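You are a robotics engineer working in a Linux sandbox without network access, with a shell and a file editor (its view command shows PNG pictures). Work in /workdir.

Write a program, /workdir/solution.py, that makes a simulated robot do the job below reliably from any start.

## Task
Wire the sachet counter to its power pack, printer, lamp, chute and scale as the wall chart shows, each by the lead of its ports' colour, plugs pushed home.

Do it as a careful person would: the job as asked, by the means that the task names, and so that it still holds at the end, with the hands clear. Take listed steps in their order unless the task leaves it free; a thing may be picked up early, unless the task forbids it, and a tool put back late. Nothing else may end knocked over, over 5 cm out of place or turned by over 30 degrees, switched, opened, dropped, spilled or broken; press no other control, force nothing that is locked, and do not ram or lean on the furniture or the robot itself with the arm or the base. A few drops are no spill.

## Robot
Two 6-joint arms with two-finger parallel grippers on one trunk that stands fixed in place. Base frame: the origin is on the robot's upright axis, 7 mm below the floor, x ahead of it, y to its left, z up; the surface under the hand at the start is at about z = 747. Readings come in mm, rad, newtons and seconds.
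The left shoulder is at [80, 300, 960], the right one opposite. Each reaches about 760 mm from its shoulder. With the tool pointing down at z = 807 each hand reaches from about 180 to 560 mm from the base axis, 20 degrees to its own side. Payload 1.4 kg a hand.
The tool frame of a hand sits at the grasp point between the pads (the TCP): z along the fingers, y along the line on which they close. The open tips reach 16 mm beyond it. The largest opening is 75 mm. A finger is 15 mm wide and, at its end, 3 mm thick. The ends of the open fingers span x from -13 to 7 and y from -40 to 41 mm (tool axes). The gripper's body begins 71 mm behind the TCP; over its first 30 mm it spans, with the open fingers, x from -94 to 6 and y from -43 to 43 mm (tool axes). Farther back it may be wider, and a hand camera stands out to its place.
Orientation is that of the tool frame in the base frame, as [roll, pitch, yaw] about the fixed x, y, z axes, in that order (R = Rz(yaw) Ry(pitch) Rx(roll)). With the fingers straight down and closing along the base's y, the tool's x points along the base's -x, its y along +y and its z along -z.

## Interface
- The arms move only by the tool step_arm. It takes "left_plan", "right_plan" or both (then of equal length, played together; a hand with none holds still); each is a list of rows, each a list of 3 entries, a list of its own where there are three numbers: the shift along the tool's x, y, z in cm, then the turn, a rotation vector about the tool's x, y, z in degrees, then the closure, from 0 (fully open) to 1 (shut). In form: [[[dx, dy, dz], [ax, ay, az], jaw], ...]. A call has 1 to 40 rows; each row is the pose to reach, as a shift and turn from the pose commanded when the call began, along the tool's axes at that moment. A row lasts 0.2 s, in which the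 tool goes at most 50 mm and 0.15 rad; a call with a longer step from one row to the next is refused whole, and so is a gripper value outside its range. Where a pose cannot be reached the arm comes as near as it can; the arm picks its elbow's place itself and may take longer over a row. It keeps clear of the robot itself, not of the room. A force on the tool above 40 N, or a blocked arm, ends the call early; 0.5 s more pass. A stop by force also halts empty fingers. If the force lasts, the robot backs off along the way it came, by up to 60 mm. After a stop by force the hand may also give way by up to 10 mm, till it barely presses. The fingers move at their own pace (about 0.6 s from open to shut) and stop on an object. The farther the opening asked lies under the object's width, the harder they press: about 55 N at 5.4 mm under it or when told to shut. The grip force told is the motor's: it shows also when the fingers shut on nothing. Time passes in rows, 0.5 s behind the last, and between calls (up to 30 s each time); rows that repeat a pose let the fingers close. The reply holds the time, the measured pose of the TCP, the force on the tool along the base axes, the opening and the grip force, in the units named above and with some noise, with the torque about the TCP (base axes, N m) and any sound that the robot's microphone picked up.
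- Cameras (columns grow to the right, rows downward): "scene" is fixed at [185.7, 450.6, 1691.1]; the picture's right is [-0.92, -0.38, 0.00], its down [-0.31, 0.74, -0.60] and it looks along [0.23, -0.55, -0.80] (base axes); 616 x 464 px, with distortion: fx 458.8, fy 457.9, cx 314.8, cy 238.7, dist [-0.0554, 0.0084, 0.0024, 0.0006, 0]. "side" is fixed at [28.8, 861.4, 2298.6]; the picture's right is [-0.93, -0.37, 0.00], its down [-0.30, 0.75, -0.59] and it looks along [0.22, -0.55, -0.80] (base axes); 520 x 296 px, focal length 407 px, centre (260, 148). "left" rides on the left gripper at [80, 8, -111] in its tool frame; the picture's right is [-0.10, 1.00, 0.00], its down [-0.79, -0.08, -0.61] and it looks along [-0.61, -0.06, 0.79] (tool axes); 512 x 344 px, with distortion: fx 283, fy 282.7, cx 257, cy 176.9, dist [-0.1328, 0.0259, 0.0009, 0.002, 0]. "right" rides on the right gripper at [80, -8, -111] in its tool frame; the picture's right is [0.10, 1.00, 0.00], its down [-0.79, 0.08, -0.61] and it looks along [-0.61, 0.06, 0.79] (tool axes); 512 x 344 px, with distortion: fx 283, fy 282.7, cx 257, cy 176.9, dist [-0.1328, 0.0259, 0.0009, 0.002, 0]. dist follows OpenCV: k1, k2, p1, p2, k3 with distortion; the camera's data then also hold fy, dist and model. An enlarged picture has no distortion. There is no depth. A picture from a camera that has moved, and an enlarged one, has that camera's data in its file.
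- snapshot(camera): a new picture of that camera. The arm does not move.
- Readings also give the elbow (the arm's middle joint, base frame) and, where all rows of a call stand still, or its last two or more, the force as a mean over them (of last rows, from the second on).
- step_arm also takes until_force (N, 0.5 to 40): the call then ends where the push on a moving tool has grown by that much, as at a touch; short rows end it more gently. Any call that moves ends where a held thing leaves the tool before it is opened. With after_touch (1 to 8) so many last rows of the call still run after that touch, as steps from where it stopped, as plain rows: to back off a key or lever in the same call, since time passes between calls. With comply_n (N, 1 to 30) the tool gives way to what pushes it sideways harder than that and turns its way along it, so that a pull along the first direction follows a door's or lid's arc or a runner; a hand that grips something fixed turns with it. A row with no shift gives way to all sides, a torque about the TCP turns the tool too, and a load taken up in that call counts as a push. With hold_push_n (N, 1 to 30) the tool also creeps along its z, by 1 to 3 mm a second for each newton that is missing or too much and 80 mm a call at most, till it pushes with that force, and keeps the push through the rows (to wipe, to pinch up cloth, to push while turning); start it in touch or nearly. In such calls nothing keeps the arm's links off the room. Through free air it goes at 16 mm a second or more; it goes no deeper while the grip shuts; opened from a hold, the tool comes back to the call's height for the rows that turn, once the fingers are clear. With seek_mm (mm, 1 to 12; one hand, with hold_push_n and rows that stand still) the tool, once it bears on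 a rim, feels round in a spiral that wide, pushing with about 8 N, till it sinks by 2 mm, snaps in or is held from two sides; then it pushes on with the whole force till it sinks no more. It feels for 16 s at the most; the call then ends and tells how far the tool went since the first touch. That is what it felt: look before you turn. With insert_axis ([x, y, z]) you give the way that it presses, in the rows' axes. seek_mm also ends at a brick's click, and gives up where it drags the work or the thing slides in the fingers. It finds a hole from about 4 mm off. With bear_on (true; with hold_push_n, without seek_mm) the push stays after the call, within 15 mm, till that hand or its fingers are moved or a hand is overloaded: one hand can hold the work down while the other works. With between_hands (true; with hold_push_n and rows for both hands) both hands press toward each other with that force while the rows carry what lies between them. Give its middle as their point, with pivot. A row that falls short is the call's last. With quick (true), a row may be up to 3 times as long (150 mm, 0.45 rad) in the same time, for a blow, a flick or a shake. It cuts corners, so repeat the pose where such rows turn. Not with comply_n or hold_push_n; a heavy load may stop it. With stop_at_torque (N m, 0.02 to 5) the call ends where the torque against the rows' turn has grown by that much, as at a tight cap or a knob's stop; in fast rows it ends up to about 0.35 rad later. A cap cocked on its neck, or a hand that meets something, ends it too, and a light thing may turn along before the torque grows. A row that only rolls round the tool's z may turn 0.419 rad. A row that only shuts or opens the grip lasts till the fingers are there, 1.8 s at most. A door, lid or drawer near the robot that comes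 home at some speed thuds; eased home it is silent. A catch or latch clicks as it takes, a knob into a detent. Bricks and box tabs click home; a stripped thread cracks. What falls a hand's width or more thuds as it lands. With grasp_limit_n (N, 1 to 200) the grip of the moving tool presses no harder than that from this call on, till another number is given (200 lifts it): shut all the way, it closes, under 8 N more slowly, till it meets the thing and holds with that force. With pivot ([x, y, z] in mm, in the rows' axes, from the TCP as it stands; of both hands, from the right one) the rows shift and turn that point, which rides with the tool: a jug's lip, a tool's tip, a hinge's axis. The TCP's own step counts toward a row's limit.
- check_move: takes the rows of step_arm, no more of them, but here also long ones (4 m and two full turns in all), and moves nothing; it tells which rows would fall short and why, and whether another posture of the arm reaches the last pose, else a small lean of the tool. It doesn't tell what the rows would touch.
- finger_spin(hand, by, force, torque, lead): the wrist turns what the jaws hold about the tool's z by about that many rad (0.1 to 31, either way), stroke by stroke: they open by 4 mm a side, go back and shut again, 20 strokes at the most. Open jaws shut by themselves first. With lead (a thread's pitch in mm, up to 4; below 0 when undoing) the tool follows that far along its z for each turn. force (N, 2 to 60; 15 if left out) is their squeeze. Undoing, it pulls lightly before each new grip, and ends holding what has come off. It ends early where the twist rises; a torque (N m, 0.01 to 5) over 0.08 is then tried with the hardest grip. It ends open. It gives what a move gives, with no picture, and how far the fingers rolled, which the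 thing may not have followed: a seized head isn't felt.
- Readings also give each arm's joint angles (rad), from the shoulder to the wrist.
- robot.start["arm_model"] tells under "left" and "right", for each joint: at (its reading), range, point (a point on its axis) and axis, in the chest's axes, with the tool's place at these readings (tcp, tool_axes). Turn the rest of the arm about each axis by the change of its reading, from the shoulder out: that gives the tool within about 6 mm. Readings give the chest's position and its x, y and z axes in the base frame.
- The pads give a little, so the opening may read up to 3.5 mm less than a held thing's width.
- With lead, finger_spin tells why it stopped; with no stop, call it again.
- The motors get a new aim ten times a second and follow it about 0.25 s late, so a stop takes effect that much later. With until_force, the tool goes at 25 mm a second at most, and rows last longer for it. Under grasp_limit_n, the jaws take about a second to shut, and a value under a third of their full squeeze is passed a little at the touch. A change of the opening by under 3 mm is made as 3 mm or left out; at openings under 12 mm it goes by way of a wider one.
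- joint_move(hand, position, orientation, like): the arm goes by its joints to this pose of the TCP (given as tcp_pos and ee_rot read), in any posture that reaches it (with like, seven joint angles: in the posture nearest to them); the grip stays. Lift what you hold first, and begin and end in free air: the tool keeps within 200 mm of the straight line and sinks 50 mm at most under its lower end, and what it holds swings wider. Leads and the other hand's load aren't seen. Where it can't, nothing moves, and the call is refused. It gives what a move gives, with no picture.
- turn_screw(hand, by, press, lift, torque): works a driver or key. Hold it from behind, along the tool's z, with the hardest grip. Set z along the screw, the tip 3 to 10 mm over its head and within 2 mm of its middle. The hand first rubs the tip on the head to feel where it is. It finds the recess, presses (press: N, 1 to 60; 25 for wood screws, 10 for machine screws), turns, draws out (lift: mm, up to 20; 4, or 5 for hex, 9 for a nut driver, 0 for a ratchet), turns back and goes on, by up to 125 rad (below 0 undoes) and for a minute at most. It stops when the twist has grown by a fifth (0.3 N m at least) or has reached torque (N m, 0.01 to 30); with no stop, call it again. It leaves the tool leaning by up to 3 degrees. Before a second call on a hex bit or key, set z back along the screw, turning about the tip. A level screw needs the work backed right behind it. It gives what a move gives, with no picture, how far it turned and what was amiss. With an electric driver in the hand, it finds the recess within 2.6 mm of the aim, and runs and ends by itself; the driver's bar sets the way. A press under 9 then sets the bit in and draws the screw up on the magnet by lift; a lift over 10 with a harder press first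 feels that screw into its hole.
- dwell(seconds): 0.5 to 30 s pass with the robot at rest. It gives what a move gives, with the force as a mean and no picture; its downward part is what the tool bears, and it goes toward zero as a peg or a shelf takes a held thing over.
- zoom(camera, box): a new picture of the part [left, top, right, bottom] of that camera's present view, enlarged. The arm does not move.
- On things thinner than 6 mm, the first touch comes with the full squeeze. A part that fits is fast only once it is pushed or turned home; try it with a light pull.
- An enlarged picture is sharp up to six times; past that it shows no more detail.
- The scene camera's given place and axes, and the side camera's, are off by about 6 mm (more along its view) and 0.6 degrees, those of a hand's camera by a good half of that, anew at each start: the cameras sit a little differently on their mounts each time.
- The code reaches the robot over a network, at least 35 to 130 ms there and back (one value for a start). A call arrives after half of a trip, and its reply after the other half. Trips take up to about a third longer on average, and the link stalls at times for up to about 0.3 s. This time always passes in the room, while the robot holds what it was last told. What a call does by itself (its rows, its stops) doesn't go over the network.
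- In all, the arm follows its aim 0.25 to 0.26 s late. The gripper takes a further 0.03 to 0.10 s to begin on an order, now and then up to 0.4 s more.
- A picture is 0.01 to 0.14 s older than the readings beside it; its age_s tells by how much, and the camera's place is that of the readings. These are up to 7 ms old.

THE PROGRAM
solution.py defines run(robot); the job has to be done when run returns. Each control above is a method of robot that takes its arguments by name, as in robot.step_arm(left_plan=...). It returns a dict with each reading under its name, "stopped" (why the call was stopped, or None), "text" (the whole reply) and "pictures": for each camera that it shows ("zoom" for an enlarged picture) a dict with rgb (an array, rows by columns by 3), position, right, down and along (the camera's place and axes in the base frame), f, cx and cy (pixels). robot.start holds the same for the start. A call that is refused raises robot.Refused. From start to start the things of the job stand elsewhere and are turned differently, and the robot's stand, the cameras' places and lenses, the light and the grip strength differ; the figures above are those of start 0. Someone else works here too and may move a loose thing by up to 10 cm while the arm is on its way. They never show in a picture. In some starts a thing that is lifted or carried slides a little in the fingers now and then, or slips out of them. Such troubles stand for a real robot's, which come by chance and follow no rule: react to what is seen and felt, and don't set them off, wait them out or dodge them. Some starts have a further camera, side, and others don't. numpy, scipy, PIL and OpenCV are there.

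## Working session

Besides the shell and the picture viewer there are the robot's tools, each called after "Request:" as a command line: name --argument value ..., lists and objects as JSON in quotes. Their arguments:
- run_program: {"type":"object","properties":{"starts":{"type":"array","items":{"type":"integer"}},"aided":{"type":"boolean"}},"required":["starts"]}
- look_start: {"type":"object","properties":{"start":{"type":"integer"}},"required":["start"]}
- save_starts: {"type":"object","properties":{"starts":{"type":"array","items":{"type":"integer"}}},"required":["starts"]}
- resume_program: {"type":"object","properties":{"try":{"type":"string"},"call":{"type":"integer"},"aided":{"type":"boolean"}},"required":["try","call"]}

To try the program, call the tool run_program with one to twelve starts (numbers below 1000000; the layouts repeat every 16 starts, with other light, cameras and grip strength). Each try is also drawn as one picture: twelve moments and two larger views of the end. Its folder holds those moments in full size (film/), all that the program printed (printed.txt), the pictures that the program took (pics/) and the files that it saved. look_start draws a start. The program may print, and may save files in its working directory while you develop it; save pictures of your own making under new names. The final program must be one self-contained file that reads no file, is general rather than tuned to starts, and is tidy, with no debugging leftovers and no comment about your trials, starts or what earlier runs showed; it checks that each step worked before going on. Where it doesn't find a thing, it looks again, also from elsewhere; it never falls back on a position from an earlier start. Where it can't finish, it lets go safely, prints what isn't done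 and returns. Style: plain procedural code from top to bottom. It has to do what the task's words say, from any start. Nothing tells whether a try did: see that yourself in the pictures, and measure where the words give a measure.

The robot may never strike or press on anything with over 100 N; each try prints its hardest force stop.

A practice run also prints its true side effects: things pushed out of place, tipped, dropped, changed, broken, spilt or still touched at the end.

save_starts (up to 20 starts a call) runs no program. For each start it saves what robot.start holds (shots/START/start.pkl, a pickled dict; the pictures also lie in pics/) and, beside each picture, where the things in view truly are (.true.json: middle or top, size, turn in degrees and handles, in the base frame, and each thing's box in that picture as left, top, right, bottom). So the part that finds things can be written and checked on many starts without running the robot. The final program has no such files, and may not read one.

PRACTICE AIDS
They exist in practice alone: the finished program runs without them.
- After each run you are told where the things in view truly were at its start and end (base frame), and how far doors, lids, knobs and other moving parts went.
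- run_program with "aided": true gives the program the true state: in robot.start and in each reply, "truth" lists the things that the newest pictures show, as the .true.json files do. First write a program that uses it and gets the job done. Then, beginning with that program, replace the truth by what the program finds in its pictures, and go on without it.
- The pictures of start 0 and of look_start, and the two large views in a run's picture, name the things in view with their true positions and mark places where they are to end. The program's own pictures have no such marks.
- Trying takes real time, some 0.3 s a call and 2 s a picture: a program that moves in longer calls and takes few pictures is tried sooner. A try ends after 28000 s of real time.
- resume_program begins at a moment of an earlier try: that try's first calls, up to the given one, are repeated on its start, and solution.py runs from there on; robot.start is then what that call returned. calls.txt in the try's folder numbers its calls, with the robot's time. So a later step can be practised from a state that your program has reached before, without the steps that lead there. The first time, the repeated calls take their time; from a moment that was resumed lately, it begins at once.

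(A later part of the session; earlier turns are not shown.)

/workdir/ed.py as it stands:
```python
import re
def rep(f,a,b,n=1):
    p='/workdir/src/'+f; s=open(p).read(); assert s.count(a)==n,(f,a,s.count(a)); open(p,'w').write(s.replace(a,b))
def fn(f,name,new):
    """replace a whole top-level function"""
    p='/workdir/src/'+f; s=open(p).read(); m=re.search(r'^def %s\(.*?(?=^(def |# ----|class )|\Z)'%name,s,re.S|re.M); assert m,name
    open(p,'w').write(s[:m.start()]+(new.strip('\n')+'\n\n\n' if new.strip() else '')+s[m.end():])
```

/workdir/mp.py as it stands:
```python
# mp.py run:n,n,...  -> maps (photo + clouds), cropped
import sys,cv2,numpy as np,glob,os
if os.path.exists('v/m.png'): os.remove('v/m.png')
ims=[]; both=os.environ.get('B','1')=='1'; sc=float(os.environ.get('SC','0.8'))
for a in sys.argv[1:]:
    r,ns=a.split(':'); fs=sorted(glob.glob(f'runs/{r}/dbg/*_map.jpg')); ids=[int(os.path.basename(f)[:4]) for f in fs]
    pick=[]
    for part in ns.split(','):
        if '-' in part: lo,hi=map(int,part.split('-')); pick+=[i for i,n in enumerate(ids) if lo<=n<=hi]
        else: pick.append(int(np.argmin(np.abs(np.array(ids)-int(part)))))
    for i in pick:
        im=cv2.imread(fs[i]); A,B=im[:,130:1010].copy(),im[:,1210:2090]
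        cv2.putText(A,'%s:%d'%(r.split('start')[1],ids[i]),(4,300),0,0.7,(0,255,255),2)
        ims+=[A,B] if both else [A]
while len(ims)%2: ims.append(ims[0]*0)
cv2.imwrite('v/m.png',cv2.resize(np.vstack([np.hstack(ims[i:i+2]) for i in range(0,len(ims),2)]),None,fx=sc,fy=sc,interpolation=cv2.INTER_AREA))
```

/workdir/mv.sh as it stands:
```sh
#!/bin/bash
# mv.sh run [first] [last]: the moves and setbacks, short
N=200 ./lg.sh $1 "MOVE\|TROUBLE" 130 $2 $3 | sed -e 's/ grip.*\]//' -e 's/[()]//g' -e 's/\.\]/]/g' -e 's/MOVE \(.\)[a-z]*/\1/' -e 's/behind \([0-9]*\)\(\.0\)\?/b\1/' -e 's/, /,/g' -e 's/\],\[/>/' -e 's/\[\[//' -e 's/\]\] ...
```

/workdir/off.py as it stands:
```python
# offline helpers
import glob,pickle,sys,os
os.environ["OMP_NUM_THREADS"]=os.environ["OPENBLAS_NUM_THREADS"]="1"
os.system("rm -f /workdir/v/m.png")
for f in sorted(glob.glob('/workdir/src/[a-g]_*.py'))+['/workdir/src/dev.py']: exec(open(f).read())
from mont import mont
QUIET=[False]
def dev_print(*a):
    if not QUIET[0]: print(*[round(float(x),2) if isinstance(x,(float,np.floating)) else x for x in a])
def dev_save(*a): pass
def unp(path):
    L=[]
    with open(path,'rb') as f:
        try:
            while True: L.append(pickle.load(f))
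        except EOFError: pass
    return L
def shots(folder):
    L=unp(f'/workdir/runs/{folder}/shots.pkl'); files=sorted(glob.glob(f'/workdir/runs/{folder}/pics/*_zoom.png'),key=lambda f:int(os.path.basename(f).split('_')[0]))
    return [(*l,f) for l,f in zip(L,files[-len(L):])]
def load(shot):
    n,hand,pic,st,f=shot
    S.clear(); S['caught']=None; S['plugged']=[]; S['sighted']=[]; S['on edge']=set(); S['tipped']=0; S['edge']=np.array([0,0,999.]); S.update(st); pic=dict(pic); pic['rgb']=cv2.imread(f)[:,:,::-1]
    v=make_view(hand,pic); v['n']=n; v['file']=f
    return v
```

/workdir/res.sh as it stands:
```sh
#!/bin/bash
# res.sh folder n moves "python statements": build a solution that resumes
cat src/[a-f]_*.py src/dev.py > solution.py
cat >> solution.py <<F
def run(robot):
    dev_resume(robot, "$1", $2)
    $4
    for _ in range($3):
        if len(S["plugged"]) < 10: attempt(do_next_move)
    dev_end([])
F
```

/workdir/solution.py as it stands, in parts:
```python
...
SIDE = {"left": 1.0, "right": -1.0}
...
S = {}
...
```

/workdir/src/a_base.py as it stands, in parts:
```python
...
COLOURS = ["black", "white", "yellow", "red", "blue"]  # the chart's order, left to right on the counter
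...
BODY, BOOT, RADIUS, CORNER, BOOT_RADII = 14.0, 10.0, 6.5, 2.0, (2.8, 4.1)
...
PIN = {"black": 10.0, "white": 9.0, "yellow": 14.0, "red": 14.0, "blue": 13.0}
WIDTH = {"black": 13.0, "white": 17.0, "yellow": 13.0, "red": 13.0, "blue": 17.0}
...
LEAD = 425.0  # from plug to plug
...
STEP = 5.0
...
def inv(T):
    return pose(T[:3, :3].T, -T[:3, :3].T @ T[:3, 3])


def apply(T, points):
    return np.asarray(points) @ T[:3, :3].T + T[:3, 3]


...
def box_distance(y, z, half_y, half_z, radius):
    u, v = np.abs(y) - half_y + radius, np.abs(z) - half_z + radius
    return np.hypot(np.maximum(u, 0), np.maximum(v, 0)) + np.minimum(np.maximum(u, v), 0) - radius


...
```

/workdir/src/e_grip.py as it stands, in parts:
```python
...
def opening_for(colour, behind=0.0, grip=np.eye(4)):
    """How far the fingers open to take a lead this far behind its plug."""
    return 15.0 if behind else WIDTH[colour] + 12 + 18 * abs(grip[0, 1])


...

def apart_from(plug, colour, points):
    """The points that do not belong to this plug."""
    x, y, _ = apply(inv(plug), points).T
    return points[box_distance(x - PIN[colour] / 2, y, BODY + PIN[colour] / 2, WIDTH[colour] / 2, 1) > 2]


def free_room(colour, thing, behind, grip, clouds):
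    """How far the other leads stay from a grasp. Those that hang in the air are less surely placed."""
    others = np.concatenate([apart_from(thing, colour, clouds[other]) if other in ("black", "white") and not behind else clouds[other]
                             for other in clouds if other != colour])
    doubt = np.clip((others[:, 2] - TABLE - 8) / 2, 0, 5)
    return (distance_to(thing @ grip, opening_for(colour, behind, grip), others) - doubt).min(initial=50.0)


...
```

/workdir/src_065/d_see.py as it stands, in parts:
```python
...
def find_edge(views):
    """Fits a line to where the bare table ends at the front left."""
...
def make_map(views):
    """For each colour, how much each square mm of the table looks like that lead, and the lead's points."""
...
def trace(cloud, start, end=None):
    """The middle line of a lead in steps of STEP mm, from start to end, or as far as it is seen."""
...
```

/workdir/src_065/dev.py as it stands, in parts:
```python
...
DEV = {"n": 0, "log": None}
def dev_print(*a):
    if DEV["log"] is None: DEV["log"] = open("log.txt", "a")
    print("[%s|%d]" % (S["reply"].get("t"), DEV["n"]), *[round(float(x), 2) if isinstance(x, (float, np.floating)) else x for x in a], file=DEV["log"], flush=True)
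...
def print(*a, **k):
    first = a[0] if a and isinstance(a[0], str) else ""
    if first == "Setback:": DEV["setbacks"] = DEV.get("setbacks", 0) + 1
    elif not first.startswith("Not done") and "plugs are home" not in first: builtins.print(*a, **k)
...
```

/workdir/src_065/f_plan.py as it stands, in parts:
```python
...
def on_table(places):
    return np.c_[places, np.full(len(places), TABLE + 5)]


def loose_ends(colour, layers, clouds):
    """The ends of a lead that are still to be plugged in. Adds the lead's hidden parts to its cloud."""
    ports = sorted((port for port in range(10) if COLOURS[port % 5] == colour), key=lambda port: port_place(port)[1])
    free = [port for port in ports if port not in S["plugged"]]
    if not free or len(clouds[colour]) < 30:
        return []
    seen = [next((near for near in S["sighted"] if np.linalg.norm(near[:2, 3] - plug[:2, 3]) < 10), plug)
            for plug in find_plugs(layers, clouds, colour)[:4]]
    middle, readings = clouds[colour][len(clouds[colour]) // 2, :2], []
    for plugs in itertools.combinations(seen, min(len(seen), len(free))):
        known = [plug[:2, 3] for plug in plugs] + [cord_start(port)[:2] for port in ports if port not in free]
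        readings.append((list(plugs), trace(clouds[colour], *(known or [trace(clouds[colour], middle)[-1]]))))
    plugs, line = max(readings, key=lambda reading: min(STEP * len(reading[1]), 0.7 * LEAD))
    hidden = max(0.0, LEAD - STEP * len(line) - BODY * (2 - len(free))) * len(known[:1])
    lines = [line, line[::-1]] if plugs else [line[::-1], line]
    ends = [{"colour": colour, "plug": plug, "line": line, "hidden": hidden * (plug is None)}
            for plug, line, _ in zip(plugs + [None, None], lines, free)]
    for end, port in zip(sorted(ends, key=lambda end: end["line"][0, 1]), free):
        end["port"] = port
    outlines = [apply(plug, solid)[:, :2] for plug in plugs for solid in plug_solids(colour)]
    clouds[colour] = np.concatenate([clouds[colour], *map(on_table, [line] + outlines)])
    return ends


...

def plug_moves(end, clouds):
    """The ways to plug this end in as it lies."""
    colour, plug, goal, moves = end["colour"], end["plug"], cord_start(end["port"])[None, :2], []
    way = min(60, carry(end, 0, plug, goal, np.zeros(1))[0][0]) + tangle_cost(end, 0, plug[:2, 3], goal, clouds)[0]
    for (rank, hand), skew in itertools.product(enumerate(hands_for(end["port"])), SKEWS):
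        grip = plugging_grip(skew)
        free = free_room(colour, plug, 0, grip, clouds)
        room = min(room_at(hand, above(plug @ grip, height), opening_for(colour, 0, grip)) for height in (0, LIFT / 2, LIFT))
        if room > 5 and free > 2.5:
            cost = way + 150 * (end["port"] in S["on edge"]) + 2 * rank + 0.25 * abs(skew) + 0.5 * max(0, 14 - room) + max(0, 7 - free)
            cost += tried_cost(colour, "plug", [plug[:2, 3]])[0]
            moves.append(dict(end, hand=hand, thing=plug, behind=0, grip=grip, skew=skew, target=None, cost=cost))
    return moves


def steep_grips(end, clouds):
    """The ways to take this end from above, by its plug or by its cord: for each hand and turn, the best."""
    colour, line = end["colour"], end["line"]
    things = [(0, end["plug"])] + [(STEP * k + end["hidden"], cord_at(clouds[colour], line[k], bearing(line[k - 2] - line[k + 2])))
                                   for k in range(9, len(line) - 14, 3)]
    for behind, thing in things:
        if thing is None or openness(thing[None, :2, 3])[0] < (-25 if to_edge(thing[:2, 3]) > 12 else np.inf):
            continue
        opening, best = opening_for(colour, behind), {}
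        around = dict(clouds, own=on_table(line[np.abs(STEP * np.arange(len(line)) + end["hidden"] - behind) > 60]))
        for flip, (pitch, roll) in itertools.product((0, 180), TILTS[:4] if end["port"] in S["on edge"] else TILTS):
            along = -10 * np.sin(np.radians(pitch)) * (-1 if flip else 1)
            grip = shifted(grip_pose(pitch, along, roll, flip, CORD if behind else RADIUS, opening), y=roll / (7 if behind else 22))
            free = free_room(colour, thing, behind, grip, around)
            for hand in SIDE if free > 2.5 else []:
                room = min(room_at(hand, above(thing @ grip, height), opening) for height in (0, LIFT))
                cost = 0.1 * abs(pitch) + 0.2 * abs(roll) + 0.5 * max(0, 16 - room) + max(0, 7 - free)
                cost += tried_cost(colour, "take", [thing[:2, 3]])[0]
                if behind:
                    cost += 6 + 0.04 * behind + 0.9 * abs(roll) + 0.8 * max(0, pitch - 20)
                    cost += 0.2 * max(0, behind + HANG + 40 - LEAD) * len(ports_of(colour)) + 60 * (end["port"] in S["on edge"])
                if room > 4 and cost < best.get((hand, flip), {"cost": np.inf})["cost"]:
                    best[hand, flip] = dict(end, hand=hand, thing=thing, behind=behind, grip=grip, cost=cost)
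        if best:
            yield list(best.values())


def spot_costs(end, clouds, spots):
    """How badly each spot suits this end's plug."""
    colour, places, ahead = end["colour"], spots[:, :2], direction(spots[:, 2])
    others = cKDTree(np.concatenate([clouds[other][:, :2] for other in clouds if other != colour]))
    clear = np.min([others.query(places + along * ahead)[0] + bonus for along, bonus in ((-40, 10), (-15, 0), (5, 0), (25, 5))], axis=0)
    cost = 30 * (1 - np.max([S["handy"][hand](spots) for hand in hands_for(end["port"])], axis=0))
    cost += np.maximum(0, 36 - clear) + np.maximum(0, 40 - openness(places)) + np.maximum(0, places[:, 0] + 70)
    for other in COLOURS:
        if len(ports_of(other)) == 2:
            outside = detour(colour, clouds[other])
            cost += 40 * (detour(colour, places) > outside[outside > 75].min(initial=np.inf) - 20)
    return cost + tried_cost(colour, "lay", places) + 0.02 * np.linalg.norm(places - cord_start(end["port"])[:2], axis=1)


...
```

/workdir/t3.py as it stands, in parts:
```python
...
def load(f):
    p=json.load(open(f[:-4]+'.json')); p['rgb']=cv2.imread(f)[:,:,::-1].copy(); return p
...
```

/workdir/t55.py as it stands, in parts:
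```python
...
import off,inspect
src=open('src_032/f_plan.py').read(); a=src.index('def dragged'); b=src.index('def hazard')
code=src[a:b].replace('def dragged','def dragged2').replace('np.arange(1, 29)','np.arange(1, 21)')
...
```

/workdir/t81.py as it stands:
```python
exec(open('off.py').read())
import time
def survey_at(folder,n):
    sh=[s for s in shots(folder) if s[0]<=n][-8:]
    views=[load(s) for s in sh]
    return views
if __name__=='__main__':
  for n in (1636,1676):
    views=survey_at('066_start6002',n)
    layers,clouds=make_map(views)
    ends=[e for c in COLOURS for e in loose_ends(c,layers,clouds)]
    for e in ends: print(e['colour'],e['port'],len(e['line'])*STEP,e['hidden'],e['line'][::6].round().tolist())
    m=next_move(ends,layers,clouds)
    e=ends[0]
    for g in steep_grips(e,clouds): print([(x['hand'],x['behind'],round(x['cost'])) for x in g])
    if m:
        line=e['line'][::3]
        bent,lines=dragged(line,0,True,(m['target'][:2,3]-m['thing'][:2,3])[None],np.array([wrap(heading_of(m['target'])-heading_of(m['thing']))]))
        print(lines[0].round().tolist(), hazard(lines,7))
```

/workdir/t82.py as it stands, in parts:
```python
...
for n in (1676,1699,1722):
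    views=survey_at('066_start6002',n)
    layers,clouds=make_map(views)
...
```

View /workdir/v/m.png

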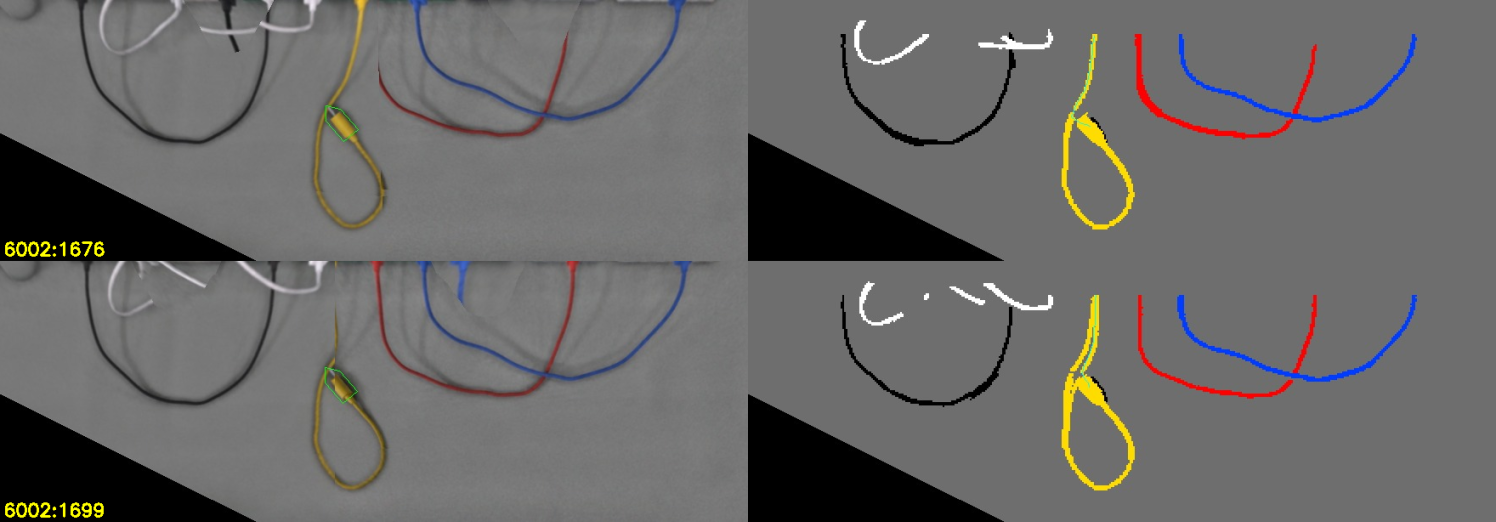

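```bash
cd /workdir && cp -r src src_066 && cat > e1.py <<'E'
from ed import *
fn('e_grip.py','apart_from','''def apart_from(plug, colour, points):
    """The points that belong neither to this plug nor to its shadow. A lead that lies beside it runs on past it."""
    x, y, _ = apply(inv(plug), points).T
    distance = box_distance(x - PIN[colour] / 2, y, BODY + PIN[colour] / 2, WIDTH[colour] / 2, 1)
    return points[distance > (2 if (np.abs(distance - 25) < 5).any() else 20)]
''')
rep('f_plan.py','''def loose_ends(colour, layers, clouds):''','''def with_loop(line, cloud):
    """Where a lead touches itself, the line traced along it cuts that loop off. Gives the line with its loop."""
    apart = cdist(cloud[:, :2], line).min(1)
    out = trace(cloud, line[0], cloud[np.argmax(apart), :2])
    whole = np.r_[out, trace(cloud[(cdist(cloud[:, :2], out).min(1) > 8) | (apart < 8)], out[-1], line[-1])[1:]]
    shown = np.mean(cdist(whole, cloud[:, :2]).min(1) < 4)
    return whole if apart.max() > 30 and shown > 0.85 and abs(STEP * len(whole) - LEAD) < LEAD - STEP * len(line) - 80 else line


def loose_ends(colour, layers, clouds):''')
rep('f_plan.py','''    hidden = max(0.0, LEAD''','''    if len(known) == 2:
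        if len(with_loop(line, clouds[colour])) != len(line): dev_print("  LOOP", colour, len(line), len(with_loop(line, clouds[colour])))  # DEV
        line = with_loop(line, clouds[colour])
    hidden = max(0.0, LEAD''')
rep('f_plan.py','''def plug_moves(end, clouds):''','''def around(end, behind, clouds):
    """What may be in the way of a grasp this far behind a plug: the other leads, and distant parts of its own."""
    distant = np.abs(STEP * np.arange(len(end["line"])) + end["hidden"] - behind) > 60
    return dict(clouds, own=on_table(end["line"][distant]))


def plug_moves(end, clouds):''')
rep('f_plan.py','''free = free_room(colour, plug, 0, grip, clouds)''','''free = free_room(colour, plug, 0, grip, around(end, 0, clouds))''')
rep('f_plan.py','''        opening, best = opening_for(colour, behind), {}
        around = dict(clouds, own=on_table(line[np.abs(STEP * np.arange(len(line)) + end["hidden"] - behind) > 60]))
''','''        opening, nearby, best = opening_for(colour, behind), around(end, behind, clouds), {}
''')
rep('f_plan.py','''free = free_room(colour, thing, behind, grip, around)''','''free = free_room(colour, thing, behind, grip, nearby)''')
rep('f_plan.py','''np.concatenate([clouds[other][:, :2] for other in clouds if other != colour]))
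    clear''','''np.concatenate([clouds[other][:, :2] for other in clouds if other != colour] + [end["line"][int(0.6 * LEAD / STEP):]]))
    clear''')
E
python3 e1.py; python3 t81.py | cut -c1-300 | grep -v "^\[(" 
```

```text
  plug yellow [-215. -221.] -75 0.96
  plug yellow [-220.  -15.] -155 0.53
yellow 7 415.0 0.0 [[-215.0, -221.0], [-224.0, -193.0], [-236.0, -166.0], [-250.0, -139.0], [-257.0, -110.0], [-257.0, -80.0], [-247.0, -52.0], [-230.0, -28.0], [-206.0, -10.0], [-180.0, 4.0], [-151.0, 10.0], [-121.0, 5.0], [-92.0, 2.0], [-62.0, 2.0]]
  end yellow 7 [-215. -221.] True 0 {} 0 [('l', 0, False, 44), ('r', 0, False, 42)]
[[-87.0, -208.0], [-98.0, -198.0], [-111.0, -191.0], [-123.0, -182.0], [-137.0, -176.0], [-150.0, -169.0], [-163.0, -161.0], [-175.0, -152.0], [-185.0, -142.0], [-194.0, -130.0], [-203.0, -117.0], [-209.0, -104.0], [-212.0, -89.0], [-212.0, -74.0], [-210.0, -59.0], [-206.0, -45.0], [-198.0, -32.0], 
  plug yellow [-151.    7.] 40 0.87
  plug yellow [-221.  -39.] -155 0.58
  LOOP yellow 26 80
yellow 7 400.0 0.0 [[-152.0, 8.0], [-176.0, -9.0], [-199.0, -28.0], [-226.0, -40.0], [-254.0, -32.0], [-270.0, -4.0], [-254.0, 20.0], [-228.0, 35.0], [-199.0, 36.0], [-169.0, 36.0], [-140.0, 29.0], [-113.0, 15.0], [-85.0, 7.0], [-55.0, 4.0]]
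  end yellow 7 [-152.    8.] True 0 {'black': (17, 20)} 0 [('r', 0, True, 31), ('r', 0, True, 31)]Traceback (most recent call last):
  File "/workdir/t81.py", line 18, in <module>
    bent,lines=dragged(line,0,True,(m['target'][:2,3]-m['thing'][:2,3])[None],np.array([wrap(heading_of(m['target'])-heading_of(m['thing']))]))
                                    ~~~~~~~~~~~^^^^^^
TypeError: 'NoneType' object is not subscriptable
```

```bash
cd /workdir && cat > t83.py <<'E'
import sys
__name__='x'
exec(open('t81.py').read())
QUIET[0]=True
k=int(sys.argv[1])
old=with_loop
hits=[]
def with_loop(line,cloud):
    t=time.time(); new=old(line,cloud)
    if len(new)!=len(line): hits.append(('LOOP',len(line),len(new)))
    elif STEP*len(line)<330: hits.append(('short',len(line)))
    return new
folders=sorted(os.path.basename(f) for f in glob.glob('runs/06[456]_start*') if os.path.isdir(f))[k::2]
for folder in folders:
    sh=shots(folder)
    for f in sorted(glob.glob(f'runs/{folder}/dbg/*_map.jpg')):
        n=int(os.path.basename(f)[:4])
        try:
            views=[load(s) for s in [s for s in sh if s[0]<=n][-8:]]
            if 'spots' not in S: find_edge(views)
            layers,clouds=make_map(views)
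            for c in COLOURS:
                hits.clear(); ends=loose_ends(c,layers,clouds)
                if hits: print(folder,n,c,hits[0],flush=True)
        except Exception as e: print(folder,n,'EXC',repr(e),flush=True)
E
(timeout 560 python3 t83.py 0 > a.txt 2>&1 & timeout 560 python3 t83.py 1 > b.txt 2>&1; wait); cat a.txt b.txt
```

```text
064_start5006 1047 yellow ('LOOP', 22, 81)
064_start5008 1013 yellow ('LOOP', 23, 81)
```

```bash
cd /workdir && ./mv.sh 064_start5006 | tail -8; ./mv.sh 064_start5008 | tail -8; B=0 SC=0.85 python3 mp.py 064_start5006:1000-1090 064_start5008:970-1060; ./res.sh 066_start6002 1656 3 "pass"; python3 - <<'E'
exec(open('/workdir/off.py').read().replace('os.system("rm -f /workdir/v/m.png")',''))
print([s[0] for s in shots('066_start6002') if 1640<s[0]<1680])
E
```

```text
[742] l white 1 b0 -145,23,-50 4 
[792] r blue 4 b0 -147,-42,95>-230,-85,100 88 
[827] r blue 4 b0 -231,-85,95 4 
[881] r yellow 2 b0 -224,120,110 106 
[934] l yellow 7 b255 -164,-69,-103>-134,41,-80 103 
[970] l yellow 7 b150 -179,-57,-78>-204,63,-100 82 
[1010] r yellow 7 b0 -228,-83,-85>-130,15,-20 34 
[1047] r yellow 7 b0 -128,4,-10 10 
[722] l white 1 b180 -137,-8,-81>-200,171,-60 49 
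[756] l white 1 b0 -145,26,-55 5 
[806] r yellow 2 b0 -214,112,95 119 
[853] r yellow 7 b90 -222,-234,-99>-139,-152,-40 56 
[892] r yellow 7 b105 -194,-169,-67>-123,-119,-60 53 
[930] r yellow 7 b120 -212,-137,-73>-183,-44,-20 62 
[974] r yellow 7 b0 -149,-154,-30>-130,-10,-60 40 
[1013] r yellow 7 b0 -136,-10,-30 5 
[1641, 1661, 1662, 1665, 1666, 1671, 1672, 1675, 1676]
```

View /workdir/v/m.png

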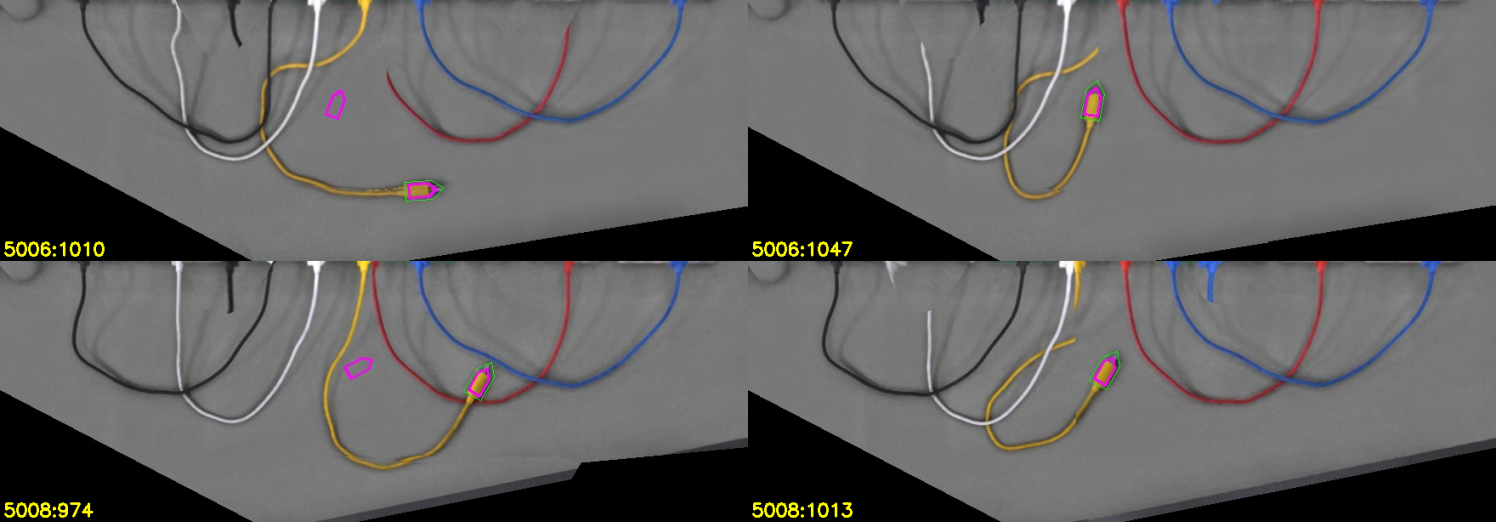

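```bash
cd /workdir && python3 - <<'E'
from ed import *
rep('f_plan.py',''' + [end["line"][int(0.6 * LEAD / STEP):]]))''','''))''')
E
./res.sh 066_start6002 1660 3 "pass"
```

```text
(no output)
```

Request:
resume_program --try "066_start6002" --call 1660

```text
start 6002: the program ran to its end; ended at 2130 s after 53 calls; force stops 1, the hardest at 40 N; side effects: none; picture: runs/067_start6002/film.png
truly, at the start (base frame, mm): black lead middle [414.0, 50.0, 742.0]; black plug middle [360.0, 251.0, 746.0], turned 32.0 degrees; black plug middle [403.0, -163.0, 746.0], turned 171.0 degrees; white lead middle [454.0, -104.0, 742.0]; white plug middle [450.0, 110.0, 746.0], turned -4.0 degrees; white plug middle [468.0, -317.0, 746.0], turned 178.0 degrees; yellow lead middle [198.0, -87.0, 742.0]; yellow plug middle [252.0, 112.0, 746.0], turned -27.0 degrees; yellow plug middle [266.0, -274.0, 746.0], turned -144.0 degrees; red lead middle [468.0, -16.0, 744.0]; red plug middle [483.0, 201.0, 746.0], turned -1.0 degrees; red plug middle [426.0, -229.0, 746.0], turned 162.0 degrees; blue lead middle [358.0, -74.0, 742.0]; blue plug middle [402.0, 131.0, 746.0], turned -6.0 degrees; blue plug middle [397.0, -270.0, 746.0], turned -147.0 degrees; large check weight middle [490.0, 376.0, 771.0], turned -1.0 degrees
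truly, at the end (base frame, mm): black lead middle [374.0, 188.0, 757.0]; black plug middle [479.0, 288.0, 779.0], turned -91.0 degrees; black plug middle [475.0, 90.0, 780.0], turned -91.0 degrees; white lead middle [437.0, 173.0, 796.0]; white plug middle [474.0, 41.0, 779.0], turned -95.0 degrees; white plug middle [477.0, 185.0, 780.0], turned 89.0 degrees; yellow lead middle [366.0, -102.0, 758.0]; yellow plug middle [475.0, -10.0, 779.0], turned -91.0 degrees; yellow plug middle [472.0, -180.0, 780.0], turned -91.0 degrees; red lead middle [370.0, -162.0, 758.0]; red plug middle [475.0, -60.0, 779.0], turned -91.0 degrees; red plug middle [470.0, -267.0, 779.0], turned -91.0 degrees; blue lead middle [379.0, -245.0, 763.0]; blue plug middle [473.0, -110.0, 780.0], turned -91.0 degrees; blue plug middle [467.0, -385.0, 779.0], turned -92.0 degrees; large check weight middle [490.0, 376.0, 771.0], turned -1.0 degrees
home 0 plugged 10 setbacks 0
```

```bash
cd /workdir && python3 - <<'E'
from ed import *
rep('f_plan.py','''            for hand in SIDE if free > 2.5 else []:''','''            for hand in SIDE if free > 2.5 - S["idle"] else []:''')
rep('f_plan.py','''    """The ways to take this end from above, by its plug or by its cord: for each hand and turn, the best."""''','''    """The ways to take this end from above, by its plug or by its cord: for each hand and turn, the best.

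    After surveys that gave no move, tighter grasps will do.
    """''')
E
cat src/[a-f]_*.py src/dev.py > solution.py
```

```text
(no output)
```

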